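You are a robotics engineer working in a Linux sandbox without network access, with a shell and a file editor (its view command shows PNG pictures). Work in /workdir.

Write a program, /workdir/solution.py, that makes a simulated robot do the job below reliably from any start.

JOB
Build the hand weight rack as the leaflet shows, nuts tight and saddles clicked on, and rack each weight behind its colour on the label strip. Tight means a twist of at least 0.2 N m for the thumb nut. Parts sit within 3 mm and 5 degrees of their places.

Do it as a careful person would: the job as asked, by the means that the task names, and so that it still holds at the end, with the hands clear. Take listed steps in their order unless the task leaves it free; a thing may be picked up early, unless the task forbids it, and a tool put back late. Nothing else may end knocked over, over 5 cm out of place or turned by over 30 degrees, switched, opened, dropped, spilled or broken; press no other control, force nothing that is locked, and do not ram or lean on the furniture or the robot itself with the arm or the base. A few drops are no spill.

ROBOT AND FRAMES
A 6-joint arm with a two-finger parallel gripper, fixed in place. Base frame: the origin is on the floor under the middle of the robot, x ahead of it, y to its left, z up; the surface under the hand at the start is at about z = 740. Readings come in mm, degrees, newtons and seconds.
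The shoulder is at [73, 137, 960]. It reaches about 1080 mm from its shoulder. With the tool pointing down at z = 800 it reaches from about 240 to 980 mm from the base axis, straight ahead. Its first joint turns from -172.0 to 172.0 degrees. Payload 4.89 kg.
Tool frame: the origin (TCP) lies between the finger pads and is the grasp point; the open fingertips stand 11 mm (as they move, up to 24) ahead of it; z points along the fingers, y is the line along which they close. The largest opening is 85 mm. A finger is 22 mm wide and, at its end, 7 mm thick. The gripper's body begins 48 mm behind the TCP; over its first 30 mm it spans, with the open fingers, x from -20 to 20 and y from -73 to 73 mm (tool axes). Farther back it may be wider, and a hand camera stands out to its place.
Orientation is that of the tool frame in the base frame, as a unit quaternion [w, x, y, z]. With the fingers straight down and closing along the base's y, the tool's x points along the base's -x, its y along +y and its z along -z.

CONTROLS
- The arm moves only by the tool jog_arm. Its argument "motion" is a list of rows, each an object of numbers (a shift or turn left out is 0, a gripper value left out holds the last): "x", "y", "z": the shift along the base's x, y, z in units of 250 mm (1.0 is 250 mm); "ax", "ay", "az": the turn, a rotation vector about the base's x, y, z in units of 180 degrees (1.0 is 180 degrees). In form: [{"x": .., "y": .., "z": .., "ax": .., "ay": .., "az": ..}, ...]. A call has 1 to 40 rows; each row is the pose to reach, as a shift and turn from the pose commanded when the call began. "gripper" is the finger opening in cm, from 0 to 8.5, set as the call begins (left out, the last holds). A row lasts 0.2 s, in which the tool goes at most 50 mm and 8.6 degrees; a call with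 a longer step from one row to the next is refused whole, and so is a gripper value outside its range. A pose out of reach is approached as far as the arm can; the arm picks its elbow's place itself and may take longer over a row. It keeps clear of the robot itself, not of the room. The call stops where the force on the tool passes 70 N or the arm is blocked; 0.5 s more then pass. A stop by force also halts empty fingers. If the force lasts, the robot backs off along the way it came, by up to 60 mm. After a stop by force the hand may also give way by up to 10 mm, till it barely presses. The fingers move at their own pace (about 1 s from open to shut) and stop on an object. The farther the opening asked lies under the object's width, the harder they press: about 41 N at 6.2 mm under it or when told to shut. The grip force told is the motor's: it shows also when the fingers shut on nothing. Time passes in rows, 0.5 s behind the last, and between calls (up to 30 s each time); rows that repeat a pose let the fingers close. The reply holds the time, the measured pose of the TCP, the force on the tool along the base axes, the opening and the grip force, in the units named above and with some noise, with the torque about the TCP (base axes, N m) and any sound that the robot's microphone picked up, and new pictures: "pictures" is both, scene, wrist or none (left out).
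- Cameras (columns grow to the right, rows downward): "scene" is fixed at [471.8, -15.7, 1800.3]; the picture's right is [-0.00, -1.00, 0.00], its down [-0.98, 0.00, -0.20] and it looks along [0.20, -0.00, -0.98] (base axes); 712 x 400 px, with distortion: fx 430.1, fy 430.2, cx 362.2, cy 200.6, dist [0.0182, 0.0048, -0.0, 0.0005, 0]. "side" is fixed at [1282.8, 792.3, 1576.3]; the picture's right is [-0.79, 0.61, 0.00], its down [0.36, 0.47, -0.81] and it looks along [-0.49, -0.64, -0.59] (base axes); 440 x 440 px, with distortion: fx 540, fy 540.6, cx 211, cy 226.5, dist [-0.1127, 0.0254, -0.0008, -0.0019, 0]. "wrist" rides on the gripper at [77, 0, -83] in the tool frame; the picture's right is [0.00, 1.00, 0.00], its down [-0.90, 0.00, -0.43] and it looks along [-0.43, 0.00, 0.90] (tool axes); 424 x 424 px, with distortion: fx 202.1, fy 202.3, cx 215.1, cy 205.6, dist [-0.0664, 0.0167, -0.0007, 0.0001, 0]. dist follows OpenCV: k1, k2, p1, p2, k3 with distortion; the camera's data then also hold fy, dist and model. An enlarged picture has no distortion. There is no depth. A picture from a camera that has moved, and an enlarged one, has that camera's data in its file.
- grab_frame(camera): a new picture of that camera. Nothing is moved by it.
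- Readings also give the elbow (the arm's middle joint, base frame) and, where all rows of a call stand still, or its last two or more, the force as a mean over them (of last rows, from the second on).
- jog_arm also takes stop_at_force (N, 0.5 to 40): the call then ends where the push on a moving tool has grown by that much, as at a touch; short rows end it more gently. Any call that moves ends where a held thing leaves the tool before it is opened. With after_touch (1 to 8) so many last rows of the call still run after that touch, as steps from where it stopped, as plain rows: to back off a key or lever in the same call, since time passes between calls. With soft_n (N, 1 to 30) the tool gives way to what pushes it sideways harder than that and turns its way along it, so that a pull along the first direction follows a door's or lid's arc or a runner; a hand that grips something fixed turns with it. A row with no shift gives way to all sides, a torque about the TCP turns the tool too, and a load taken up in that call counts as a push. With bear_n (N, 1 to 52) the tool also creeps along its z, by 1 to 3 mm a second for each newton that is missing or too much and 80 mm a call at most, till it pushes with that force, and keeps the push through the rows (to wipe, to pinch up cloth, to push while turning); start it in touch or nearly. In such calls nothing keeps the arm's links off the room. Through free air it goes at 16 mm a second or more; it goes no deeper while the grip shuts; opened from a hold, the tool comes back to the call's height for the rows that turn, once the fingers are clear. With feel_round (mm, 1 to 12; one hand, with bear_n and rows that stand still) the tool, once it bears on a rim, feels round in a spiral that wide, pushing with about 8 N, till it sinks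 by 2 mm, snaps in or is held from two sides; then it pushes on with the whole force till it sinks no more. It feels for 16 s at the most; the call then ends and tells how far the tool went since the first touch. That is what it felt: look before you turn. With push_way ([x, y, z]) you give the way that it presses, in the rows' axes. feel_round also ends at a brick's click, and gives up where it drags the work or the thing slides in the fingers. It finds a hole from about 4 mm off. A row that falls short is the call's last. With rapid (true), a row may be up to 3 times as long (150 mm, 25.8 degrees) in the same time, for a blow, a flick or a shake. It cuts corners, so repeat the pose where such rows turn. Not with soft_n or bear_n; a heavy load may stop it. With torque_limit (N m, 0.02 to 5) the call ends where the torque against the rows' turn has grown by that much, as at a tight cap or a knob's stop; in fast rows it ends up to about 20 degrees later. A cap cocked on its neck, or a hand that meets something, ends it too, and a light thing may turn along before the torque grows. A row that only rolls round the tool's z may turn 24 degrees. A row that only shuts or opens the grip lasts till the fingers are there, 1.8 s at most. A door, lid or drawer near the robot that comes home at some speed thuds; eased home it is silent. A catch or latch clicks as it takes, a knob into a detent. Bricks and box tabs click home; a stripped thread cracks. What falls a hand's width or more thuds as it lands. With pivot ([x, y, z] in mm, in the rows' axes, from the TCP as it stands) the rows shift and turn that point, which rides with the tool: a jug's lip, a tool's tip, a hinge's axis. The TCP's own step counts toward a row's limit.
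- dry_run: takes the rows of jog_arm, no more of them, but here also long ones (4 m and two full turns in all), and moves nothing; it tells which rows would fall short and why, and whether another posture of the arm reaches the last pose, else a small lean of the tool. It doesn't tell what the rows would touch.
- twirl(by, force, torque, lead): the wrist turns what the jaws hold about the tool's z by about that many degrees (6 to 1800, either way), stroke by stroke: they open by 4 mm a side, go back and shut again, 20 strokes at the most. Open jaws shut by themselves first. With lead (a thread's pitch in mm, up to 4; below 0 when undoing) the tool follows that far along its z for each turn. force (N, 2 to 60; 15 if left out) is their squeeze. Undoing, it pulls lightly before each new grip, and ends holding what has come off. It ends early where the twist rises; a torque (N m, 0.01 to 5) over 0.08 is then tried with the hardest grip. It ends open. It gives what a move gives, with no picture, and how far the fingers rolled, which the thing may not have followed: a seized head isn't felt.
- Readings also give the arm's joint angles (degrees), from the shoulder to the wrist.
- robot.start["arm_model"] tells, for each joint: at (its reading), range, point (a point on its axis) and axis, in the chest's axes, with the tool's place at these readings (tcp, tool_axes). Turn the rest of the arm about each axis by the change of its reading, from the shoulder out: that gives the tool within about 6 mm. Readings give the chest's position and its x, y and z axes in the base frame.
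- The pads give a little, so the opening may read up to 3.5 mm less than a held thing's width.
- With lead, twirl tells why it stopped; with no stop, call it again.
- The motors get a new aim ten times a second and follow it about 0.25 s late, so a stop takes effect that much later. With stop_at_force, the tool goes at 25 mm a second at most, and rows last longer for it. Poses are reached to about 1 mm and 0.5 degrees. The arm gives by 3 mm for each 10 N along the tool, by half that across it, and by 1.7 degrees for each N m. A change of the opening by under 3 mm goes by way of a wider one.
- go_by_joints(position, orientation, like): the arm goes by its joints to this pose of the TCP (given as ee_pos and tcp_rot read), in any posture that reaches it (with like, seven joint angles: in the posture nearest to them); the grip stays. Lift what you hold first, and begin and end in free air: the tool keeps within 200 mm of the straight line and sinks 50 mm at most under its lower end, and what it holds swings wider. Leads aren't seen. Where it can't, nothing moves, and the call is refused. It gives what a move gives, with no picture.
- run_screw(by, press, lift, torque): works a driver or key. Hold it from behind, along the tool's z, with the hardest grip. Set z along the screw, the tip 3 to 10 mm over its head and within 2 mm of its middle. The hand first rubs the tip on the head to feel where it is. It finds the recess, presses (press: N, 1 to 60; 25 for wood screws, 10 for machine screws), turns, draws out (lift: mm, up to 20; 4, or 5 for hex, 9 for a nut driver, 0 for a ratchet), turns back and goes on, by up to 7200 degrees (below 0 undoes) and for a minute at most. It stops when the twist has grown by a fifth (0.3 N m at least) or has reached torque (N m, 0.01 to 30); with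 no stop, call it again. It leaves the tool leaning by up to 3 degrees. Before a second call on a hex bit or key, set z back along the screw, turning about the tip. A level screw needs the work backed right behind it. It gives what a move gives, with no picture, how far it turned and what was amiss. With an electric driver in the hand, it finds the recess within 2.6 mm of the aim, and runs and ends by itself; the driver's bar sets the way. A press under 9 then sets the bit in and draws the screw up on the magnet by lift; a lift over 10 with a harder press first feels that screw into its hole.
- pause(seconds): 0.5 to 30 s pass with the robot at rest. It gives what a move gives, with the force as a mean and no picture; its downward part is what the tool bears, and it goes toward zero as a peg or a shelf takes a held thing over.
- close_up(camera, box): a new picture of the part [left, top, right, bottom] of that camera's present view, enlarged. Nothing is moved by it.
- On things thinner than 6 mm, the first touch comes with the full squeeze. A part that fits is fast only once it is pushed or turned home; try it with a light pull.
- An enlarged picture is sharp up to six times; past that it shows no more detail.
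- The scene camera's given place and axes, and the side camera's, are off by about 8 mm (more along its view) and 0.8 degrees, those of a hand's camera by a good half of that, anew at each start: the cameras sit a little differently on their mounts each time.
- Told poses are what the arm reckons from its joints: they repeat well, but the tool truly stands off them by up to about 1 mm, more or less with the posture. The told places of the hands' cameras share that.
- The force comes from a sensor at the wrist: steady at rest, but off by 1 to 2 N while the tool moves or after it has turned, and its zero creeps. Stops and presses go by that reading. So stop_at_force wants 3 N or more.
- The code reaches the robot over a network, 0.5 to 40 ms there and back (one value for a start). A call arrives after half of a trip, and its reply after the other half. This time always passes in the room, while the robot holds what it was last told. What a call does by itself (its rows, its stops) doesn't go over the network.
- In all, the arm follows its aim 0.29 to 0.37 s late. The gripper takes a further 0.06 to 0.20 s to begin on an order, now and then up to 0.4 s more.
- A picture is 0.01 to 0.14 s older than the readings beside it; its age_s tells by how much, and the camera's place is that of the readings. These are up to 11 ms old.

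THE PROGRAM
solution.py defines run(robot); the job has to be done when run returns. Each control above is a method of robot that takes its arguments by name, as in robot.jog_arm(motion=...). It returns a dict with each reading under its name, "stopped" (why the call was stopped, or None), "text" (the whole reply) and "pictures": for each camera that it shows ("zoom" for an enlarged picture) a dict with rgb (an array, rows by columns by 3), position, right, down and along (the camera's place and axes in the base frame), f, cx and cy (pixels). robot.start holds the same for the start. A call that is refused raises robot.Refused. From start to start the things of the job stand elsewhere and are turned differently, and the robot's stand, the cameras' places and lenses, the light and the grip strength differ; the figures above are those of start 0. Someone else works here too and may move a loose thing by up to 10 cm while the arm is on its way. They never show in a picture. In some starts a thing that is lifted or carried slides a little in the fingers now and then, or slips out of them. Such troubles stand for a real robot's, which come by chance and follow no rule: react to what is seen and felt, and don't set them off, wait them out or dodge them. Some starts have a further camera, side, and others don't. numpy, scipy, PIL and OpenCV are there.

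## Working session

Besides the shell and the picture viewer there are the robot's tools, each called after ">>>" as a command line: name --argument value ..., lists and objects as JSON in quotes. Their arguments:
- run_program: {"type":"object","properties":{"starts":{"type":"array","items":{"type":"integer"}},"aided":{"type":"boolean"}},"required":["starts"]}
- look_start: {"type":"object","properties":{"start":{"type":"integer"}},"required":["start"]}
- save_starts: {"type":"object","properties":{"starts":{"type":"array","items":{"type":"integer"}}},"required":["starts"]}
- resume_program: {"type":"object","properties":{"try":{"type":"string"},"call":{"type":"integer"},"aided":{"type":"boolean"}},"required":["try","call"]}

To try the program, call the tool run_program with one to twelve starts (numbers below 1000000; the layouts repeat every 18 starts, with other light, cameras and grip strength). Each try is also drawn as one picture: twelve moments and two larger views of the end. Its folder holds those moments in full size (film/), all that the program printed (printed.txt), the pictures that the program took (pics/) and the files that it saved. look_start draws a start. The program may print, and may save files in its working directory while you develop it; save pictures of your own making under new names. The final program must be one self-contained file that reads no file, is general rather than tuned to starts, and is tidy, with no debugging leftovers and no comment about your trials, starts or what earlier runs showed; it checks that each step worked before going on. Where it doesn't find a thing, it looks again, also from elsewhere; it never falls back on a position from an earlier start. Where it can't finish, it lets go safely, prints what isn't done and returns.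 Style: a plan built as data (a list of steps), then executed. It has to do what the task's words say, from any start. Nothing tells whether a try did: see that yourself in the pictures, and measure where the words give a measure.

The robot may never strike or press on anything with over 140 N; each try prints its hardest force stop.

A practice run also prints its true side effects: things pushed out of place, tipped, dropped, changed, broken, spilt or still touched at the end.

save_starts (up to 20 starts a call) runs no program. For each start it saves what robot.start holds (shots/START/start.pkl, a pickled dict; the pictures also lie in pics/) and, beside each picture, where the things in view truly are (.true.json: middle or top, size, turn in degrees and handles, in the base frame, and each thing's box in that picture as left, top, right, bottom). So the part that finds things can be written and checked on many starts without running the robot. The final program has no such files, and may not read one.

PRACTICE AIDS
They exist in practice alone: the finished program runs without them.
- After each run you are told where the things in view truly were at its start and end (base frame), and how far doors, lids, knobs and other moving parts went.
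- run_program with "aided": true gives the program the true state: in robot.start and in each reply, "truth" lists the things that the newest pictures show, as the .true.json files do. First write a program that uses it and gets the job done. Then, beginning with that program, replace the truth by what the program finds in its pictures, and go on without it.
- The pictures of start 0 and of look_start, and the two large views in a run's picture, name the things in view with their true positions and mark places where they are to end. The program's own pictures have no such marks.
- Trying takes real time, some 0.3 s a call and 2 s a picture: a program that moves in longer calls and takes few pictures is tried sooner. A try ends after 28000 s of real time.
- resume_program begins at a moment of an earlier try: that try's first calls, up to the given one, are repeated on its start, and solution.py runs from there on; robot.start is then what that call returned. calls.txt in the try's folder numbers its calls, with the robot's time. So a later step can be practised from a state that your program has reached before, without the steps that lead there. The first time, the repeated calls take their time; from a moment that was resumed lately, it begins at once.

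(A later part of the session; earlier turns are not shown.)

>>> run_program --starts '[12]' --aided true

```text
start 12: the program ran to its end; ended at 724 s after 313 calls; force stops 0; side effects: none; picture: runs/006_start12/film.png
truly, at the start (base frame, mm): hand weight rack frame middle [629.0, -272.0, 780.0], turned -131.0 degrees; rack rail middle [554.0, -164.0, 751.0], turned -135.0 degrees; rack rail middle [509.0, -130.0, 751.0], turned -137.0 degrees; label strip middle [538.0, 0.0, 747.0], turned -133.0 degrees; vinyl hand weight middle [855.0, 38.0, 761.0], turned -38.0 degrees; vinyl hand weight middle [721.0, 137.0, 761.0], turned -44.0 degrees; vinyl hand weight middle [862.0, -72.0, 764.0], turned -39.0 degrees; vinyl hand weight middle [779.0, 76.0, 764.0], turned -49.0 degrees; thumb nut middle [692.0, 21.0, 749.0], turned -135.0 degrees; rack saddle middle [316.0, -270.0, 754.0], turned 128.0 degrees; rack saddle middle [363.0, -367.0, 754.0], turned -121.0 degrees; rack saddle middle [426.0, -417.0, 754.0], turned -114.0 degrees; rack saddle middle [548.0, -550.0, 754.0], turned -116.0 degrees; thumb nut middle [747.0, -50.0, 749.0], turned -141.0 degrees; rack saddle middle [198.0, -396.0, 754.0], turned -118.0 degrees; rack saddle middle [252.0, -322.0, 754.0], turned -158.0 degrees
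truly, at the end (base frame, mm): hand weight rack frame middle [628.0, -272.0, 780.0], turned -131.0 degrees; rack rail middle [681.0, -317.0, 801.0], turned -131.0 degrees; rack rail middle [602.0, -249.0, 801.0], turned -131.0 degrees; label strip middle [573.0, -228.0, 775.0], turned -131.0 degrees; vinyl hand weight middle [855.0, 38.0, 761.0], turned -38.0 degrees; vinyl hand weight middle [721.0, 137.0, 761.0], turned -44.0 degrees; vinyl hand weight middle [862.0, -72.0, 764.0], turned -39.0 degrees; vinyl hand weight middle [779.0, 76.0, 764.0], turned -49.0 degrees; thumb nut middle [714.0, -119.0, 815.0], turned 128.0 degrees; rack saddle middle [672.0, -167.0, 813.0], turned -131.0 degrees; rack saddle middle [363.0, -367.0, 754.0], turned -121.0 degrees; rack saddle middle [426.0, -417.0, 754.0], turned -114.0 degrees; rack saddle middle [548.0, -550.0, 754.0], turned -116.0 degrees; thumb nut middle [569.0, -447.0, 815.0], turned -161.0 degrees; rack saddle middle [198.0, -396.0, 754.0], turned -118.0 degrees; rack saddle middle [252.0, -322.0, 754.0], turned -158.0 degrees
crash Traceback (most recent call last):
  File "solution.py", line 1031, in run
    try: _run(_Spy(robot))
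         ~~~~^^^^^^^^^^^^^
  File "solution.py", line 984, in run
    builder.do(step)
    ~~~~~~~~~~^^^^^^
  File "solution.py", line 1027, in _ddo
    return _do(self, step)
  File "solution.py", line 956, in do
    arm.move(shifted(arm.pose, z=70))
    ~~~~~~~~^^^^^^^^^^^^^^^^^^^^^^^^^
  File "solution.py", line 621, in move
    raise Trouble("the arm fell short of its aim")
<run_path>.Trouble: the arm fell short of its aim
```

```bash
cd /workdir; grep -v "survey\|{'gripper'" runs/006_start12/log.txt | cut -c1-420 | sed 's/  */ /g'
```

```text
FIT 4 find_frame spot_frame frame 0.87 [ 1.56 -2.61 0. ] [ 0. -0. 0.45]
STEP label strip call 79 frame [ 628.39 -271.22 740.2 ] -130.67 cpu 19
FIT 82 do measure_frame frame 0.92 [-0.23 -0.26 -0.01] [-0. -0. -0.05]
FIT 84 do measure_frame frame 0.90 [-0.15 0.55 -0.01] [-0. 0. -0.03]
FIT 89 fetch examine label strip 0.90 [-0.6 -0.2 -0. ] [-0. -0. -0.06]
CALL 96 jog_arm {'stop_at_force': 6} t 109.1 [538.6, 0.1, 766.9] F [0.1, 0.4, 0.7] M [-0.04, 0.02, 0.01] gap 40.2 0.0 
FIT 105 do align label strip 1.00 [-2.4 0.23 -2.91] [ 0.02 0.44 -0.25]
FIT 111 do align label strip 0.99 [-0.2 -0.06 -0.29] [-0.02 -0.16 0.01]
CALL 117 jog_arm {'stop_at_force': 6} t 133.3 [573.6, -228.0, 795.0] F [0.3, -0.3, -0.1] M [-0.05, 0.09, 0.02] gap 24.1 32.9 stopped in row 7: the force on the tool changed by as much as was asked; the commanded pose now lies on the row's line, as far along as the tool got ["stopped in row 7: the force on the tool changed by as much as was asked; the commanded pose now lies on the row's line, as far along as the tool
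LAY [ 0.64 -0.24 7.66]
FIT 120 do examine label strip 0.95 [-0.12 0.02 6.12] [-0.3 1.06 -0.32]
PLACED label strip 0.9495412844036697 [-0.12 0.02 6.12] [ 1. -0.46 -0.32]
STEP front rail call 120 frame [ 628.63 -271.22 740.19] -130.57 cpu 20
FIT 123 do measure_frame frame 0.88 [ 0.17 0.22 -0. ] [-0. 0. -0.13]
FIT 125 do measure_frame frame 0.91 [ 0.38 -0.78 -0. ] [-0. 0. -0.16]
FIT 130 fetch examine rail 0.92 [ 0.86 0.09 -0. ] [ 0. 0. -0.02]
CALL 133 jog_arm {'stop_at_force': 6} t 153.5 [509.7, -129.1, 766.4] F [0.0, 0.2, 0.0] M [-0.03, -0.01, 0.0] gap 41.3 0.0 
FIT 143 do align rail 0.93 [-0.99 0.01 -0.73] [ 0.36 -0.14 -0.08]
FIT 149 do align rail 0.92 [0. 0.07 0.03] [ 0.22 0.05 -0.01]
CALL 155 jog_arm {'stop_at_force': 6} t 180.9 [603.1, -248.6, 817.8] F [0.3, 0.3, 2.1] M [-0.01, 0.1, 0.02] gap 24.8 33.1 
LAY [ 0.57 -0.12 0.47]
FIT 158 do examine rail 0.91 [-0.1 0.34 0.68] [-0.39 0.1 -0.06]
PLACED front rail 0.909375 [-0.1 0.34 0.68] [ 0.33 0.24 -0.06]
STEP back rail call 158 frame [ 628.24 -271.31 740.18] -130.56 cpu 21
FIT 161 do measure_frame frame 0.86 [-0.01 0.25 -0. ] [-0. 0. -0.17]
FIT 163 do measure_frame frame 0.88 [ 0.02 -0.73 -0. ] [-0. 0. -0.25]
FIT 168 fetch examine rail 0.92 [ 0.86 0.12 -0. ] [0. 0. 0.01]
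CALL 174 jog_arm {'stop_at_force': 6} t 205.1 [555.1, -163.5, 766.5] F [0.1, 0.0, 0.0] M [0.0, 0.01, 0.01] gap 29.7 0.1 
FIT 184 do align rail 0.92 [-1.38 0.04 0.21] [ 0.35 -0.17 -0.05]
FIT 190 do align rail 0.96 [-0.01 0.03 -0.04] [ 0.21 -0.01 -0.01]
CALL 196 jog_arm {'stop_at_force': 6} t 232.8 [681.5, -315.6, 816.8] F [0.3, -0.5, -2.1] M [0.03, 0.01, 0.01] gap 24.8 32.4 stopped in row 19: the force on the tool changed by as much as was asked; the commanded pose now lies on the row's line, as far along as the tool got ["stopped in row 19: the force on the tool changed by as much as was asked; the commanded pose now lies on the row's line, as far along as the too
LAY [0.15 0.36 0.28]
FIT 199 do examine rail 0.94 [ 0.04 -0.44 0.63] [-1.02 0.1 -0.08]
PLACED back rail 0.9444444444444444 [ 0.04 -0.44 0.63] [ 0.74 0.7 -0.08]
STEP nut on the front rail call 199 frame [ 628.12 -271.27 740.18] -130.60 cpu 22
FIT 202 do measure_frame frame 0.85 [-0.07 0.73 0. ] [-0. 0. -0.12]
FIT 204 do measure_frame frame 0.81 [-0.18 0.11 -0. ] [-0. -0. -0.1]
FIT 209 fetch examine thumb nut 0.99 [-0.3 0.53 0. ] [-0. 0. -0.25]
FIT 209 fetch examine thumb nut 0.99 [-0. -0. 0.] [ -0. 0. -23.98]
FIT 209 fetch examine thumb nut 0.99 [-0. -0. 0.] [ 0. 0. 23.98]
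CALL 216 jog_arm {'stop_at_force': 6} t 257.3 [692.9, 21.7, 765.8] F [0.4, 0.3, 0.6] M [-0.06, 0.06, 0.01] gap 40.2 0.2 
FIT 225 do align thumb nut 0.90 [0.11 0.05 0.32] [-0.66 0. -0.05]
FIT 231 do align thumb nut 0.90 [-0.01 -0.11 0.1 ] [-0.2 -0.17 -0.14]
CALL 237 jog_arm {'stop_at_force': 6} t 282.0 [713.7, -118.9, 840.0] F [0.1, 0.4, 1.1] M [-0.01, 0.06, 0.02] gap 25.5 33.1 stopped in row 8: the force on the tool changed by as much as was asked; the commanded pose now lies on the row's line, as far along as the tool got ["stopped in row 8: the force on the tool changed by as much as was asked; the commanded pose now lies on the row's line, as far along as the tool g
LAY [-0.05 0.19 8.49]
CALL 238 twirl {'by': 1800, 'lead': 1.25, 'torque': 0.4} t 350.9 [714.1, -118.7, 836.1] F [-3.1, 0.8, -1.7] M [-0.22, -0.45, 0.03] gap 38.5 0.1 ['fingers rolled: 1050.0', 'strokes: 7']
SCREW [0.35 0.39 4.59]
CALL 239 twirl {'by': 1800, 'lead': 1.25, 'torque': 0.4} t 417.2 [713.8, -118.9, 834.4] F [-3.3, 1.0, -1.7] M [-0.26, -0.49, 0.02] gap 38.5 0.1 ['fingers rolled: 900.0', 'strokes: 6']
SCREW [0.05 0.19 2.89]
CALL 240 twirl {'by': 1800, 'lead': 1.25, 'torque': 0.4} t 463.2 [714.2, -118.9, 833.3] F [1.7, -0.7, 2.2] M [0.18, 0.26, 0.01] gap 38.8 0.0 the twist at the wrist rose to the torque asked for ['fingers rolled: 236.0', 'strokes: 5', 'stopped: the twist at the wrist rose to the torque asked for']
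SCREW [0.45 0.19 1.79]
FIT 243 do examine thumb nut 0.97 [ 0.27 -0.15 2.03] [ 0.39 -0.76 -29.08]
FIT 243 do examine thumb nut 0.97 [-0.06 -0.03 -0.14] [ -0.06 -0.03 -24.19]
FIT 243 do examine thumb nut 0.97 [-0.06 -0.01 -0.14] [-0.08 0.01 23.76]
PLACED nut on the front rail 0.9738562091503268 [ 0.21 -0.18 1.89] [ -0.81 0.26 -29.27]
STEP nut on the back rail call 243 frame [ 628.48 -271.44 740.18] -130.61 cpu 24
FIT 246 do measure_frame frame 0.95 [-0.29 -0.49 -0. ] [ 0. 0. -0.1]
FIT 248 do measure_frame frame 0.83 [-0.03 0.21 0. ] [-0. 0. -0.08]
FIT 253 fetch examine thumb nut 0.96 [-0.54 0.41 0. ] [0. 0. 0.03]
FIT 253 fetch examine thumb nut 0.96 [-0. -0. 0.] [ 0. 0. -23.99]
FIT 253 fetch examine thumb nut 0.96 [ 0. -0. 0.] [ 0. -0. 23.97]
CALL 258 jog_arm {'stop_at_force': 6} t 487.1 [747.5, -50.4, 767.4] F [0.2, -0.1, 0.3] M [0.01, 0.03, 0.01] gap 42.7 0.0 
FIT 263 do align thumb nut 1.00 [-0.02 0.21 -0.24] [ 0.64 0.13 -0.13]
FIT 269 do align thumb nut 1.00 [0.01 0.04 0.04] [ 0.08 -0.03 0.04]
CALL 275 jog_arm {'stop_at_force': 6} t 507.5 [569.0, -447.6, 840.6] F [0.6, 0.2, 0.8] M [0.0, 0.03, 0.04] gap 25.5 33.0 stopped in row 8: the force on the tool changed by as much as was asked; the commanded pose now lies on the row's line, as far along as the tool got ["stopped in row 8: the force on the tool changed by as much as was asked; the commanded pose now lies on the row's line, as far along as the tool got
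LAY [ 0.02 -0.02 8.43]
CALL 276 twirl {'by': 1800, 'lead': 1.25, 'torque': 0.4} t 575.2 [568.6, -447.1, 837.1] F [-1.7, 0.4, -1.1] M [-0.12, -0.25, 0.02] gap 38.8 0.0 ['fingers rolled: 1050.0', 'strokes: 7']
SCREW [-0.38 0.48 4.93]
CALL 277 twirl {'by': 1800, 'lead': 1.25, 'torque': 0.4} t 639.3 [568.8, -447.2, 835.3] F [-2.0, 0.7, -1.2] M [-0.17, -0.28, 0.02] gap 38.8 0.0 ['fingers rolled: 900.0', 'strokes: 6']
SCREW [-0.18 0.38 3.13]
CALL 278 twirl {'by': 1800, 'lead': 1.25, 'torque': 0.4} t 677.3 [569.3, -447.7, 834.8] F [0.0, -0.5, 0.1] M [0.08, 0.0, 0.02] gap 38.8 0.0 the twist at the wrist rose to the torque asked for ['fingers rolled: 250.0', 'strokes: 4', 'stopped: the twist at the wrist rose to the torque asked for']
SCREW [ 0.32 -0.12 2.63]
FIT 281 do examine thumb nut 0.62 [ 0.15 -0.73 1.39] [ -0.48 -0.12 -15.71]
FIT 281 do examine thumb nut 0.61 [ 0.6 -1.8 1.97] [-2.86 -3.04 -2.09]
FIT 281 do examine thumb nut 0.98 [-0.07 0.01 -0.15] [-0.08 0.37 9.57]
PLACED nut on the back rail 0.976878612716763 [ 0.09 -0.77 1.24] [ 0.8 0.2 41.86]
STEP saddle 1 on the front rail call 281 frame [ 628.47 -271.27 740.18] -130.58 cpu 25
FIT 285 fetch examine saddle 0.95 [-0.07 0.37 -0.02] [ 0. -0. -0.05]
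CALL 288 jog_arm {'stop_at_force': 6} t 691.1 [316.2, -270.6, 766.6] F [-0.1, -0.2, 0.2] M [0.03, -0.02, 0.0] gap 40.9 0.0 
FIT 298 do align saddle 0.83 [-0.36 -0.08 -1.04] [0. 0.5 0.22]
FIT 304 do align saddle 0.81 [-0.01 -0.01 -0.01] [0. 0.01 0.01]
CALL 310 jog_arm {'stop_at_force': 6} t 718.0 [672.6, -166.7, 826.1] F [-1.0, -1.1, 0.6] M [0.26, -0.13, 0.02] gap 33.2 33.0 stopped in row 8: the force on the tool changed by as much as was asked; the commanded pose now lies on the row's line, as far along as the tool got ['heard: snap', "stopped in row 8: the force on the tool changed by as much as was asked; the commanded pose now lies on the row's line, as far al
LAY [0.18 0.7 0.63]
CALL 311 jog_arm {'bear_n': 30} t 720.3 [672.6, -166.7, 826.0] F [-7.1, 3.3, 29.5] M [0.2, 0.15, 0.0] gap 33.2 32.8 
CLICK [0.18 0.7 0.53]
crash Traceback (most recent call last):
 File "solution.py", line 1031, in run
 try: _run(_Spy(robot))
 ~~~~^^^^^^^^^^^^^
 File "solution.py", line 984, in run
 builder.do(step)
 ~~~~~~~~~~^^^^^^
 File "solution.py", line 1027, in _ddo
 return _do(self, step)
 File "solution.py", line 956, in do
 arm.move(shifted(arm.pose, z=70))
 ~~~~~~~~^^^^^^^^^^^^^^^^^^^^^^^^^
 File "solution.py", line 621, in move
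 raise Trouble("the arm fell short of its aim")
<run_path>.Trouble: the arm fell short of its aim
```

```bash
cd /workdir && ls && cat build.sh && wc -l src/* && cat src/a_geometry.py src/b_shapes.py
```

```text
__pycache__
an0.py
base.py
build.sh
cal0.py
geo.py
geo2.py
he12.npy
lib.py
mont.py
pics
runs
shots
solution.py
src
start0
t2.py
t3.py
t_cal.py
tools.py
v
#!/bin/bash
cd /workdir; cat src/[a-h]_*.py > solution.py; cp solution.py lib.py
if [ "$1" = dev ]; then cat src/z_dev.py $2 >> solution.py; fi
python3 -m py_compile solution.py
  102 src/a_geometry.py
  172 src/b_shapes.py
  275 src/c_vision.py
  114 src/d_arm.py
  159 src/e_bench.py
  162 src/f_build.py
   49 src/z_dev.py
 1033 total
"""Builds the hand weight rack and racks the weights.

Every part is found by laying a model of its outline over pictures of the wrist
camera, which is first calibrated on the rack's frame. The job itself is the list
that make_plan() returns; run() works it off step by step. Units are mm, degrees
and newtons, and poses are 4 x 4 matrices in the base frame unless said otherwise.
"""
from dataclasses import dataclass, field
from itertools import product

import cv2
import numpy as np
from scipy.ndimage import gaussian_filter1d
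from scipy.spatial.transform import Rotation


class Trouble(Exception):
    """Something did not go as planned."""


# ------------------------------------------------------------------ poses and boxes

def pose(x=0.0, y=0.0, z=0.0, yaw=0.0, pitch=0.0, roll=0.0):
    result = np.eye(4)
    result[:3, :3] = Rotation.from_euler("ZYX", [yaw, pitch, roll], degrees=True).as_matrix()
    result[:3, 3] = x, y, z
    return result


def twist(change):
    """The pose for three shifts and a rotation vector in radians."""
    result = np.eye(4)
    result[:3, :3] = Rotation.from_rotvec(change[3:]).as_matrix()
    result[:3, 3] = change[:3]
    return result


inverse = np.linalg.inv


def apply(where, points):
    return np.asarray(points, float) @ where[:3, :3].T + where[:3, 3]


def shifted(where, x=0.0, y=0.0, z=0.0):
    result = where.copy()
    result[:3, 3] += x, y, z
    return result


def at_height(where, z):
    return shifted(where, z=z - where[2, 3])


def yaw_of(where):
    return np.degrees(np.arctan2(where[1, 0] - where[0, 1], where[0, 0] + where[1, 1]))


def tilt_of(where):
    return np.degrees(np.arccos(np.clip(where[2, 2], -1, 1)))


def wrap(angle, period=360.0):
    return (angle + period / 2) % period - period / 2


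def distance(a, b):
    return np.linalg.norm(a[:3, 3] - b[:3, 3])


def level_distance(a, b):
    return np.linalg.norm(a[:2, 3] - b[:2, 3])


def turn_between(a, b):
    """The rotation vector, in base axes, that turns a into b."""
    return Rotation.from_matrix(b[:3, :3] @ a[:3, :3].T).as_rotvec(degrees=True)


def angle_between(a, b):
    return np.linalg.norm(turn_between(a, b))


def box_distance(points, where, boxes):
    """The signed distance of each point from the nearest of some boxes."""
    over = np.abs(apply(inverse(where), points)[:, None] - boxes.mean(1)) - np.ptp(boxes, axis=1) / 2
    return (np.linalg.norm(np.maximum(over, 0), axis=2) + np.minimum(over.max(2), 0)).min(1)


def ray_entry(origin, points, where, boxes):
    """Where the rays to the points first enter a box: 0 is the origin, 1 the point."""
    back = inverse(where)
    start = apply(back, origin)
    rays = apply(back, points) - start + 1e-9
    entry = np.full(len(points), np.inf)
    for low, high in boxes:
        a, b = (low - start) / rays, (high - start) / rays
        enters, leaves = np.minimum(a, b).max(1), np.maximum(a, b).min(1)
        entry = np.where((enters < leaves) & (enters > 0), np.minimum(entry, enters), entry)
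    return entry


# ------------------------------------------------------------------ the parts
# A part's origin lies in the middle of its underside, with x along its length.

SIDE_X = 172.0                  # the frame's studs and pins, and the rails' holes
RAIL_Y = (-35.0, 69.0)          # front rail and back rail
STRIP_Y = -71.0
PEG_X = (-108.0, -36.0, 36.0, 108.0)
BAR_TOP = 17.5                  # carries the label strip
BEAM_TOP = 50.0                 # carries the rails
STUD_TOP = 80.0
RAIL_HEIGHT = 15.0
SKIRT = 7.0                     # how far a saddle reaches down the sides of its rail
SADDLE_FLOOR = 15.0
THREAD_PITCH = 1.25


@dataclass
class Piece:
    """A convex solid, or else a mark that lies on an upper face."""
    points: np.ndarray
    colour: str
    solid: bool = True
    crisp: float = np.inf       # how far below its top its edges can be measured


@dataclass(eq=False)
class Shape:
    name: str
    pieces: list
    symmetry: float             # the turn about z after which it looks the same
    clues: tuple                # the colours that it is searched by

    def __post_init__(self):
        solids = [piece for piece in self.pieces if piece.solid]
        self.colour = solids[0].colour
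        self.points = np.vstack([piece.points for piece in solids])
        self.boxes = np.array([[piece.points.min(0), piece.points.max(0)] for piece in solids])
        self.size = np.ptp(self.points, axis=0)
        self.middle = np.array([0, 0, self.size[2] / 2])


@dataclass(eq=False)
class Thing:
    shape: Shape
    pose: np.ndarray
    match: float = 0.0          # the share of its outline that the last picture confirmed

    @property
    def middle(self):
        return apply(self.pose, self.shape.middle)


def block(xs, ys, zs):
    return np.array(list(product(xs, ys, zs)), float)


def rounded_block(xs, ys, zs, radius):
    ways = np.array([way for way in product((0, 1), repeat=3) if any(way)], float)
    ways /= np.linalg.norm(ways, axis=1, keepdims=True)
    signs = block((-1, 1), (-1, 1), (-1, 1))
    return np.vstack([corner + sign * radius * (ways - 1) for corner, sign in zip(block(xs, ys, zs), signs)])


def bar(half_length, ys, zs):
    """A long block in four lengths, so that some of it may lie behind the camera."""
    cuts = np.linspace(-half_length, half_length, 5)
    return [block(xs, ys, zs) for xs in zip(cuts, cuts[1:])]


def ring(x, y, z, radius, corners=24):
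    angles = np.arange(corners) * 2 * np.pi / corners
    return np.c_[x + radius * np.cos(angles), y + radius * np.sin(angles), np.full(corners, z)]


def pin(x, y, bottom, top):
    return np.vstack([ring(x, y, bottom, 4), ring(x, y, top - 1.2, 4), ring(x, y, top, 2.8)])


def frame_shape():
    beams = bar(160, (-82.7, -59.3), (3, 17.3)) + bar(160, (47.3, 70.7), (3, 17.3))
    fittings, pins = [], []
    for side in (-1, 1):
        x = side * SIDE_X
        beams += [rounded_block((x - 14, x + 14), (-84.7, 84.7), (3, 22), 2.5),
                  rounded_block((x - 12.7, x + 12.7), (-50.7, 84.7), (35, BEAM_TOP), 2.5)]
        fittings += [block((x - 12, x + 12), (y - 12, y + 12), (0, 3)) for y in (-71, 71)]
        fittings += [block((x - 11, x + 11), (y - 12, y + 12), (22, 35)) for y in RAIL_Y]
        pins += [(x, y, BEAM_TOP, top) for y, top in zip(RAIL_Y[::side], (68, STUD_TOP))]
        pins.append((side * 72, STRIP_Y, BAR_TOP, 28))
    pieces = [Piece(points, "dark", crisp=3) for points in beams]
    pieces += [Piece(points, "dark", crisp=0) for points in fittings + [pin(*each) for each in pins]]
    pieces += [Piece(pin(x, y, top - 1.2, top), "metal", False) for x, y, _, top in pins]
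    return Shape("frame", pieces, 360, ("dark",))


def strip_shape():
    labels = [Piece(block(xs, (-11, 11), (14,)), colour, False)
              for xs, colour in (((-141, -3.6), "pink"), ((3.6, 141), "green"))]
    body = [Piece(points, "dark", crisp=0) for points in bar(145, (-12, 12), (0, 14))]
    return Shape("label strip", body + labels, 360, ("pink", "green"))


def rail_shape():
    pieces = [Piece(points, "yellow") for points in bar(188, (-12.5, 12.5), (0, RAIL_HEIGHT))]
    pieces += [Piece(ring(x, 0, RAIL_HEIGHT, 4.75), "hole", False) for x in (-SIDE_X, SIDE_X)]
    pieces += [Piece(pin(x, 0, 21, 22.2), "grey", False) for x in PEG_X]
    return Shape("rail", pieces, 180, ("yellow",))


def nut_shape():
    radius = 13 + np.cos(5 * np.arange(40) * 2 * np.pi / 40)
    pieces = [Piece(np.vstack([ring(0, 0, z, radius, 40) for z in (4.6, 18)]), "dark"),
              Piece(np.vstack([ring(0, 0, z, 8) for z in (0, 4.6)]), "brass", crisp=0),
              Piece(ring(0, 0, 18, 6.45), "brass", False)]
    return Shape("thumb nut", pieces, 72, ("dark",))


def saddle_shape():
    across = (-16.5, 16.5)
    pieces = [Piece(block((-26, 26), across, (SKIRT, SADDLE_FLOOR)), "dark"),
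              Piece(ring(0, 0, SADDLE_FLOOR, 4.6), "hole", False),
              Piece(block((-15, 15), across, (SADDLE_FLOOR,)), "any", False)]
    for side in (-1, 1):
        wing_top = block((side * 22.5, side * 25.9), across, (27.9,))
        wing_foot = block((side * 15, side * 26), across, (SADDLE_FLOOR,))
        pieces += [Piece(block((-26, 26), (side * 13.2, side * 16.5), (0, SKIRT)), "dark"),
                   Piece(np.vstack([wing_foot, wing_top]), "dark"), Piece(wing_top, "any", False)]
    return Shape("saddle", pieces, 180, ("dark",))


def weight_shape(colour, half_length, half_handle, radius):
    def turned(corners, *sections):
        points = np.vstack([ring(0, 0, x, r, corners) for x, r in sections])
        return Piece(points[:, [2, 0, 1]] + [0, 0, radius * np.sqrt(0.75)], colour)

    pieces = [turned(24, (-half_handle, 10), (0, 11.5), (half_handle, 10))]
    for side in (-1, 1):
        pieces.append(turned(6, (side * half_handle, radius - 2.2), (side * (half_handle + 2.2), radius),
                             (side * (half_length - 2.2), radius), (side * half_length, radius - 2.2)))
    return Shape(colour + " weight", pieces, 180, (colour,))


FRAME, STRIP, RAIL, NUT, SADDLE = frame_shape(), strip_shape(), rail_shape(), nut_shape(), saddle_shape()
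PINK, GREEN = weight_shape("pink", 64.6, 39.3, 24.2), weight_shape("green", 67.1, 36.9, 27.6)


# ------------------------------------------------------------------ the hand
# The hand's pose is the tool's, turned half round its y axis: z points from the
# fingertips to the wrist, and x the way that the camera leans.

TOOL_TO_HAND = pose(pitch=180)
CAMERA_MOUNT = pose(-77.0, 0, 83.3, pitch=-25.47) @ pose(yaw=90, roll=180)


def fingertip(gap):
    """How far the fingertips stand ahead of the TCP at this opening."""
    return np.sqrt(57.15 ** 2 - (gap / 2 - 5.5) ** 2) - 32.7


def hand_boxes(gap):
    """Boxes round the fingers, the gripper's body and, last, the camera."""
    tip, half = -fingertip(gap), gap / 2
    finger = np.array([[(-11, half, tip), (11, half + 7.5, tip + 38)],
                       [(-14, half + 7, tip + 30), (14, half + 32, tip + 50)],
                       [(-19, half, tip + 38), (19, half + 16, tip + 60)],
                       [(-14, half + 7, tip + 48), (14, min(half + 46, 73), 78)]])
    mirrored = np.sort(finger * [1, -1, 1], axis=1)
    body = [[(-20, -45, 48), (20, 45, 78)], [(-38, -66, 78), (38, 66, 100)], [(-40, -40, 100), (40, 40, 190)],
            [(30, -20, 66), (54, 20, 120)], [(-100, -15, 76), (-62, 15, 120)]]
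    return np.vstack([finger, mirrored, body])
```

```bash
cd /workdir && cat src/c_vision.py src/d_arm.py
```

```text
# ------------------------------------------------------------------ seeing

def tint(rgb, colour):
    """How strongly pixels show a colour, on a scale where a clear case is about 1."""
    red, green, blue = np.log(np.moveaxis(rgb, -1, 0) + 12)
    if colour in ("dark", "hole", "metal"):
        return (red + green + blue) * {"dark": -0.5, "hole": -1.0, "metal": 0.5}[colour]
    if colour in ("yellow", "grey"):
        return np.minimum(green - blue, 1.0) * (1.3 if colour == "yellow" else -1.3)
    if colour == "brass":
        return 1.3 * red - blue
    return 1.7 * (red - green) if colour == "pink" else 1.7 * (green - np.maximum(red, blue - 0.1))


class View:
    """An undistorted picture together with its camera."""

    def __init__(self, picture, correction=np.eye(4), gap=None):
        self.rgb = picture["rgb"].astype(np.float32)
        self.size = np.array(self.rgb.shape[1::-1])
        self.focal, self.centre = picture["f"], np.array([picture["cx"], picture["cy"]])
        self.told = pose(*picture["position"])
        axes = np.column_stack([picture["right"], picture["down"], picture["along"]])
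        self.told[:3, :3] = Rotation.from_matrix(axes).as_matrix()
        self.pose = self.told @ correction
        self.gap = gap
        self.hand = None if gap is None else self.told @ inverse(CAMERA_MOUNT)

    def project(self, points):
        local = (points - self.pose[:3, 3]) @ self.pose[:3, :3]
        return local[:, :2] / np.maximum(local[:, 2:], 1) * self.focal + self.centre, local[:, 2]

    def rays(self, pixels):
        return np.c_[(pixels - self.centre) / self.focal, np.ones(len(pixels))] @ self.pose[:3, :3].T

    def cast(self, rays, z):
        """Where rays from the camera meet the level plane at z."""
        return self.pose[:3, 3] + rays * ((z - self.pose[2, 3]) / rays[:, 2:])

    def shows(self, points, things=(), border=2):
        """Which points lie in the picture with neither the hand nor one of the things before them."""
        pixels, depth = self.project(points)
        seen = (depth > 10) & (pixels >= border).all(1) & (pixels <= self.size - 1 - border).all(1)
        screens = [(thing.pose, thing.shape.boxes) for thing in things]
        if self.hand is not None:
            screens.append((self.hand, hand_boxes(self.gap)[:-1] + [[-1], [1]]))
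        for where, boxes in screens:
            seen[seen] = ray_entry(self.pose[:3, 3], points[seen], where, boxes) > 0.995
        return seen

    def mask(self, colour, depth):
        """Per pixel, from 1 where it has the colour to -1 where it has not."""
        rgb = cv2.GaussianBlur(self.rgb, (0, 0), 0.8)
        if colour != "dark":
            return np.clip((tint(rgb, colour) - 0.62) / 0.15, -1, 1)
        light = rgb.max(2)
        width = int(90 * self.focal / depth) | 1
        ground = cv2.morphologyEx(cv2.blur(light, (5, 5)), cv2.MORPH_CLOSE, np.ones((width, width), np.uint8))
        dark = np.clip((0.63 - (light + 3) / (ground + 3)) / 0.1, -1, 1)
        return np.where(tint(rgb, "green") > 0.62, np.float32(-1), dark)


@dataclass
class Outline:
    """Samples along the edges of a model, as one view shows them."""
    points: np.ndarray          # in the part's own axes
    pixels: np.ndarray
    normals: np.ndarray         # outward, in the picture
    colours: np.ndarray

    def only(self, keep):
        return Outline(self.points[keep], self.pixels[keep], self.normals[keep], self.colours[keep])


def outline_of(view, shape, where, others=()):
    """The edges that a part at this pose would show among the other things."""
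    covered = np.zeros(view.size[::-1], np.uint8)
    columns = [(np.zeros((0, 3)), np.zeros((0, 2)), np.zeros((0, 2)), np.zeros(0, str), np.zeros(0, bool))]
    eye = apply(inverse(where), view.pose[:3, 3])
    for piece in shape.pieces:
        pixels, depth = view.project(apply(where, piece.points))
        sight = eye - piece.points.mean(0)
        if depth.min() < 10 or not (piece.solid or sight[2] > 0.4 * np.linalg.norm(sight)):
            continue
        first = cv2.convexHull(pixels.astype(np.float32), returnPoints=False)[:, 0]
        second = np.roll(first, -1)
        if piece.solid:
            cv2.fillConvexPoly(covered, np.round(pixels[first]).astype(np.int32), 1)
        if not piece.crisp:
            continue
        sides = pixels[second] - pixels[first]
        lengths = np.linalg.norm(sides, axis=1) + 1e-9
        ends = np.cumsum(lengths)
        along = np.arange(1.0, ends[-1], 4.0 if ends[-1] > 200 else 2.0)
        k = np.searchsorted(ends, along)
        share = (1 - (ends[k] - along) / lengths[k])[:, None]
        near, far = share * depth[first[k], None], (1 - share) * depth[second[k], None]
        points = (piece.points[second[k]] * near + piece.points[first[k]] * far) / (near + far)
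        samples = (points, pixels[first[k]] + share * sides[k], sides[k, ::-1] * [1, -1] / lengths[k, None],
                   np.full(len(k), piece.colour), np.full(len(k), piece.solid))
        columns.append([column[points[:, 2] > piece.points[:, 2].max() - piece.crisp] for column in samples])
    points, pixels, normals, colours, solid = (np.concatenate(column) for column in zip(*columns))
    beside = np.clip(np.round(pixels + 2.5 * normals), 0, view.size - 1).astype(int)
    world = apply(where, points)
    keep = ~(solid & (covered[beside[:, 1], beside[:, 0]] > 0))
    keep[keep] = view.shows(world[keep], others, border=4)
    for other in others:
        if other.shape.colour == shape.colour:
            rim = keep & solid
            keep[rim] = np.isinf(ray_entry(view.pose[:3, 3], world[rim], other.pose, other.shape.boxes))
    return Outline(points, pixels, normals, colours).only(keep)


def edge_offsets(view, outline, reach):
    """How many pixels outward of each sample its edge lies in the picture; nan where there is none."""
    step = 0.5
    offsets = np.arange(-np.ceil(reach) - 4, np.ceil(reach) + 4.1, step)
    grid = outline.pixels[:, None] + offsets[None, :, None] * outline.normals[:, None]
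    sideways = (outline.normals[:, ::-1] * [1, -1])[:, None]
    profile = sum(cv2.remap(view.rgb, (grid + k * sideways).astype(np.float32), None, cv2.INTER_LINEAR,
                            borderMode=cv2.BORDER_REPLICATE) for k in (-1.2, 0, 1.2)) / 3
    strength = np.linalg.norm(gaussian_filter1d(profile, 1 / step, axis=1, order=1), axis=2) / step
    for colour in np.unique(outline.colours):
        rows = outline.colours == colour
        if colour != "any":
            fall = -gaussian_filter1d(tint(profile[rows], colour), 1.5 / step, axis=1, order=1) / step
            strength[rows] *= np.clip(fall / 0.03, 0, 1)
    middle = strength[:, 1:-1]
    peak = (middle >= strength[:, :-2]) & (middle > strength[:, 2:]) & (middle > 2.0)
    nearness = np.exp(-(offsets[1:-1] / reach) ** 2) * (np.abs(offsets[1:-1]) <= reach)
    merit = peak * np.sqrt(middle) * nearness
    rows, best = np.arange(len(merit)), merit.argmax(1)
    a, b, c = (strength[rows, best + k] for k in range(3))
    found = offsets[best + 1] + step * (c - a) / (2 * np.maximum(2 * b - a - c, 1e-6))
    return np.where(merit[rows, best] > 0, found, np.nan)


def matched_edges(view, shape, where, others, reach):
    """The outline with its pixels moved onto the picture's edges, and the offsets of all its samples."""
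    outline = outline_of(view, shape, where, others)
    if not len(outline.points):
        return outline, np.zeros(0)
    offsets = edge_offsets(view, outline, reach)
    outline.pixels = outline.pixels + offsets[:, None] * outline.normals
    return outline.only(np.isfinite(offsets)), offsets


def edge_equations(view, camera, where, edges, scale):
    """Robustly weighted misfits of the edges, and their slopes by the part's and the camera's twist."""
    relative = inverse(camera) @ where
    local = apply(relative, edges.points)
    flat = local[:, :2] / local[:, 2:]
    misfit = ((flat * view.focal + view.centre - edges.pixels) * edges.normals).sum(1)
    slope = np.c_[edges.normals, -(flat * edges.normals).sum(1)] * view.focal / local[:, 2:]
    own = slope @ relative[:3, :3]
    weight = 1 / (scale * (1 + (misfit / (2 * scale)) ** 2))
    return (misfit * weight, np.c_[own, np.cross(edges.points, own)] * weight[:, None],
            -np.c_[slope, np.cross(local, slope)] * weight[:, None])


def spread(x, y, z, roll, pitch, yaw):
    """How far a pose may be off, in the part's own axes."""
    return np.r_[x, y, z, np.radians([roll, pitch, yaw])]


LEVEL = spread(10, 10, 0.01, 0.003, 0.003, 10)
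FREE = spread(10, 10, 10, 10, 10, 10)


def fit(view, shape, guess, freedom=LEVEL, reach=5.0, others=()):
    """The part near the guess whose outline lies best on the edges, looked for within reach mm."""
    depth = np.linalg.norm(apply(guess, shape.middle) - view.pose[:3, 3])
    where = guess.copy()
    for window in np.geomspace(max(reach * view.focal / depth, 3), 2.5, 5):
        edges, _ = matched_edges(view, shape, where, others, window)
        if len(edges.points) < 12:
            return Thing(shape, guess)
        for scale in (window / 2, window / 3, window / 5):
            misfit, slopes, _ = edge_equations(view, view.pose, where, edges, scale)
            change = inverse(guess) @ where
            strayed = np.r_[change[:3, 3], Rotation.from_matrix(change[:3, :3]).as_rotvec()]
            normal = slopes.T @ slopes + np.diag(freedom ** -2)
            where = where @ twist(-np.linalg.solve(normal, slopes.T @ misfit + strayed / freedom ** 2))
    return Thing(shape, where, agreement(view, shape, where, others))


def agreement(view, shape, where, others=(), colour=None):
    """The share of a part's outline, or of its edges of one colour, that the picture confirms."""
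    outline = outline_of(view, shape, where, others)
    if colour:
        outline = outline.only(outline.colours == colour)
    if len(outline.points) < 8:
        return 0.0
    depth = np.linalg.norm(apply(where, shape.middle) - view.pose[:3, 3])
    tolerance = max(1.0, 0.4 * view.focal / depth)
    return float(np.mean(np.abs(edge_offsets(view, outline, 3 * tolerance)) < tolerance))


def calibrate(views, frame_pose, correction, reach):
    """The wrist camera's error of mounting and the frame's pose that explain all the views."""
    count = len(views)
    slips = np.zeros((count, 3))        # the arm's own small error at each view
    stiffness = np.r_[spread(50, 50, 50, 0.001, 0.001, 10), spread(9, 9, 9, 1, 1, 1), np.full(3 * count, 0.05)] ** -2
    for window in np.geomspace(reach, 2.5, 7):
        matches = []
        for view, slip in zip(views, slips):
            view.pose = view.told @ correction @ pose(*slip)
            matches.append(matched_edges(view, FRAME, frame_pose, (), window)[0])
        for scale in (window / 2, window / 3, window / 5):
            normal, pull = np.diag(stiffness), stiffness * np.r_[np.zeros(12), slips.ravel()]
            for k, (view, edges) in enumerate(zip(views, matches)):
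                camera = view.told @ correction @ pose(*slips[k])
                misfit, by_frame, by_camera = edge_equations(view, camera, frame_pose, edges, scale)
                slopes = np.c_[by_frame, by_camera, np.zeros((len(misfit), 3 * count))]
                slopes[:, 12 + 3 * k:15 + 3 * k] = by_camera[:, :3]
                normal += slopes.T @ slopes
                pull += slopes.T @ misfit
            change = -np.linalg.solve(normal, pull)
            frame_pose, correction = frame_pose @ twist(change[:6]), correction @ twist(change[6:12])
            slips += change[12:].reshape(-1, 3)
    for view in views:
        view.pose = view.told @ correction
    return correction, frame_pose


def stencil(view, shape, colour, where, level, cell, half):
    """Weights that are positive on a part's silhouette, as cast on a level plane, and negative round it."""
    pieces = [piece for piece in shape.pieces if piece.colour == colour]
    inside = np.zeros((2 * half + 1, 2 * half + 1), np.uint8)
    centre = apply(where, shape.middle)[:2]
    for piece in pieces:
        spots = (view.cast(apply(where, piece.points) - view.pose[:3, 3], level)[:, :2] - centre) / cell + half
        cv2.fillConvexPoly(inside, cv2.convexHull(np.round(spots * 16).astype(np.int32)), 1, shift=4)
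    band = cv2.dilate(inside, np.ones((5, 5), np.uint8)) - inside
    core = cv2.erode(inside, cv2.getStructuringElement(cv2.MORPH_CROSS, (3, 3)))
    return (core / max(core.sum(), 1) - band / max(band.sum(), 1)).astype(np.float32) / 2


def search(view, shape, centre, radius, table, lying=np.eye(4), least=0.6):
    """Rough poses, best first, at which such a part may be lying on the table round the centre."""
    length = shape.size[0]
    cell = np.clip(length / 40, 1.5, 4.0)
    level = table + apply(lying, shape.middle)[2]
    half, tile = int((0.6 * length + 35) / cell), int(max(150, length) / cell)
    count = int(np.ceil(2 * radius / cell))
    axis = (np.arange(count + 2 * half) - half) * cell - radius
    xs, ys = np.meshgrid(centre[0] + axis, centre[1] + axis)
    ground = np.c_[xs.ravel(), ys.ravel(), np.full(xs.size, level)]
    pixels = view.project(ground)[0].reshape(*xs.shape, 2).astype(np.float32)
    seen = view.shows(ground).reshape(xs.shape)
    maps = {colour: cv2.remap(view.mask(colour, view.pose[2, 3] - table), pixels, None, cv2.INTER_LINEAR) * seen
            for colour in shape.clues}
    period = shape.symmetry if abs(lying[2, 2]) > 0.99 else 360
    turns = [pose(yaw=yaw) @ lying for yaw in np.arange(0, period, min(15, 1000 / length))]
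    score, which = np.zeros((count, count)), np.zeros((count, count), int)
    for row, column in product(range(0, count, tile), repeat=2):
        window = np.s_[row:row + tile + 2 * half, column:column + tile + 2 * half]
        if min((layer[window] > 0).sum() for layer in maps.values()) * cell ** 2 < 4 * length:
            continue
        x, y = xs[window].mean(), ys[window].mean()
        scores = np.array([np.mean([cv2.matchTemplate(
            layer[window], stencil(view, shape, colour, shifted(turn, x, y, table), level, cell, half), cv2.TM_CCORR)
            for colour, layer in maps.items()], axis=0) for turn in turns])
        score[row:row + tile, column:column + tile] = scores.max(0)
        which[row:row + tile, column:column + tile] = scores.argmax(0)
    xs, ys = xs[half:-half, half:-half], ys[half:-half, half:-half]
    found = []
    while score.max() > least and len(found) < 16:
        best = np.unravel_index(score.argmax(), score.shape)
        found.append(shifted(turns[which[best]], xs[best], ys[best], table))
        local = apply(inverse(found[-1]), np.dstack([xs, ys, np.full(xs.shape, level)])) - shape.middle
        score[(np.abs(local) < 0.8 * shape.size).all(2)] = 0
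    return found


# ------------------------------------------------------------------ moving

SHUT, WIDE = 0.0, 85.0


class Arm:
    """The robot's controls in terms of the hand's pose."""

    def __init__(self, robot):
        self.robot = robot
        self.lenses = robot.start["pictures"]
        self.axis = np.array(robot.start["arm_model"]["point"][0][:2])
        self.correction = np.eye(4)     # of the wrist camera's told place
        self.drift = np.zeros(6)        # from the pose reading to the finer one that pictures give
        self.note(robot.start)

    def note(self, reply):
        self.reading = reply
        self.gap = reply["finger_gap"]
        w, x, y, z = reply["tcp_rot"]
        self.told = pose(*reply["ee_pos"])
        self.told[:3, :3] = Rotation.from_quat([x, y, z, w]).as_matrix() @ TOOL_TO_HAND[:3, :3]
        self.pose = shifted(self.told, *self.drift[:3])
        self.pose[:3, :3] = twist(self.drift)[:3, :3] @ self.told[:3, :3]
        return reply

    def wrist_angle(self, where):
        """The hand's yaw as the last joint has it, and the first joint's angle."""
        x, y = where[:2, 3] - self.axis
        first = np.degrees(np.arctan2(y, x) - np.arcsin(min(1, 134 / np.hypot(x, y))))
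        return wrap(yaw_of(where) - first), first

    def radius(self, where):
        return np.linalg.norm(where[:2, 3] - self.axis)

    def rows(self, poses):
        return [dict(zip(("x", "y", "z", "ax", "ay", "az"),
                         np.r_[(each[:3, 3] - self.pose[:3, 3]) / 250, turn_between(self.pose, each) / 180].tolist()))
                for each in poses]

    def path(self, target, stride=45.0, turn=8.0):
        """Poses from here to the target, turning the way round that the wrist allows."""
        yaws = sum(self.wrist_angle(self.pose)), sum(self.wrist_angle(target))
        leans = [pose(yaw=-yaw) @ each for yaw, each in zip(yaws, (self.pose, target))]
        lean = np.radians(turn_between(*leans))
        count = int(1 + max(distance(self.pose, target) / stride,
                            (abs(yaws[1] - yaws[0]) + angle_between(*leans)) / turn))
        poses = []
        for share in np.arange(1, count + 1) / count:
            step = pose(yaw=yaws[0] + share * (yaws[1] - yaws[0])) @ twist(np.r_[0, 0, 0, share * lean]) @ leans[0]
            step[:3, 3] = self.pose[:3, 3] + share * (target[:3, 3] - self.pose[:3, 3])
            poses.append(step)
        return poses

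    def reaches(self, target):
        if abs(self.wrist_angle(target)[0]) > 165:
            return False
        rows = self.rows(self.path(target, 400, 60))
        text = self.robot.dry_run(motion=rows)["text"]
        return f"row {len(rows)}" not in text and "last pose" not in text

    def jog(self, poses, **options):
        return self.note(self.robot.jog_arm(motion=self.rows(poses), **options))

    def move(self, target, stride=45.0):
        """Goes to the target through free air."""
        poses = self.path(target, stride) + [target]
        for first in range(0, len(poses), 21):
            if self.jog(poses[first:first + 21])["stopped"]:
                raise Trouble(f"the move was stopped: {self.reading['stopped']}")
        if distance(self.pose, target) > 8 or angle_between(self.pose, target) > 4:
            raise Trouble("the arm fell short of its aim")

    def settle(self, target, within=0.15, degrees=0.15):
        """Goes to the target and then takes out what the joints fell short by."""
        for _ in range(5):
            if distance(self.pose, target) < within and angle_between(self.pose, target) < degrees:
                return
            self.move(target)

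    def feel(self, target, force, stride=4.0):
        """Goes slowly toward the target; tells whether a touch ended the move."""
        stride = max(stride, distance(self.pose, target) / 36)
        return bool(self.jog(self.path(target, stride) + [target], stop_at_force=force)["stopped"])

    def grip(self, gap):
        self.jog([self.pose], gripper=float(np.clip(gap, SHUT, WIDE)) / 10)

    def look(self, points=None, margin=12.0, camera="wrist"):
        """A view of the points, enlarged as far as they allow, or else all that the camera sees."""
        lens = self.lenses[camera]
        height, width = lens["rgb"].shape[:2]
        box = [0, 0, width, height]
        if points is not None:
            local = apply(inverse(self.pose @ CAMERA_MOUNT @ self.correction), points)
            depth = np.maximum(local[:, 2:], 20)
            flat = np.clip(local[:, :2] / depth, -1.2, 1.2)
            square = (flat ** 2).sum(1, keepdims=True)
            pixels = flat * (1 + lens["dist"][0] * square + lens["dist"][1] * square ** 2) * lens["f"]
            pixels = np.clip(pixels + [lens["cx"], lens["cy"]], 0, [width, height])
            half = np.clip(np.ptp(pixels, axis=0).max() / 2 + margin * lens["f"] / depth.mean(),
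                           height / 12, height / 2)
            centre = np.clip((pixels.min(0) + pixels.max(0)) / 2, half, [width - half, height - half])
            box = np.r_[centre - half, centre + half].round().astype(int).tolist()
        picture = self.robot.close_up(camera=camera, box=box)["pictures"]["zoom"]
        if camera != "wrist":
            return View(picture)
        view = View(picture, self.correction, self.gap)
        self.pose = view.hand.copy()
        self.drift[:3] = self.pose[:3, 3] - self.told[:3, 3]
        self.drift[3:] += 0.3 * (np.radians(turn_between(self.told, self.pose)) - self.drift[3:])
        return view
```

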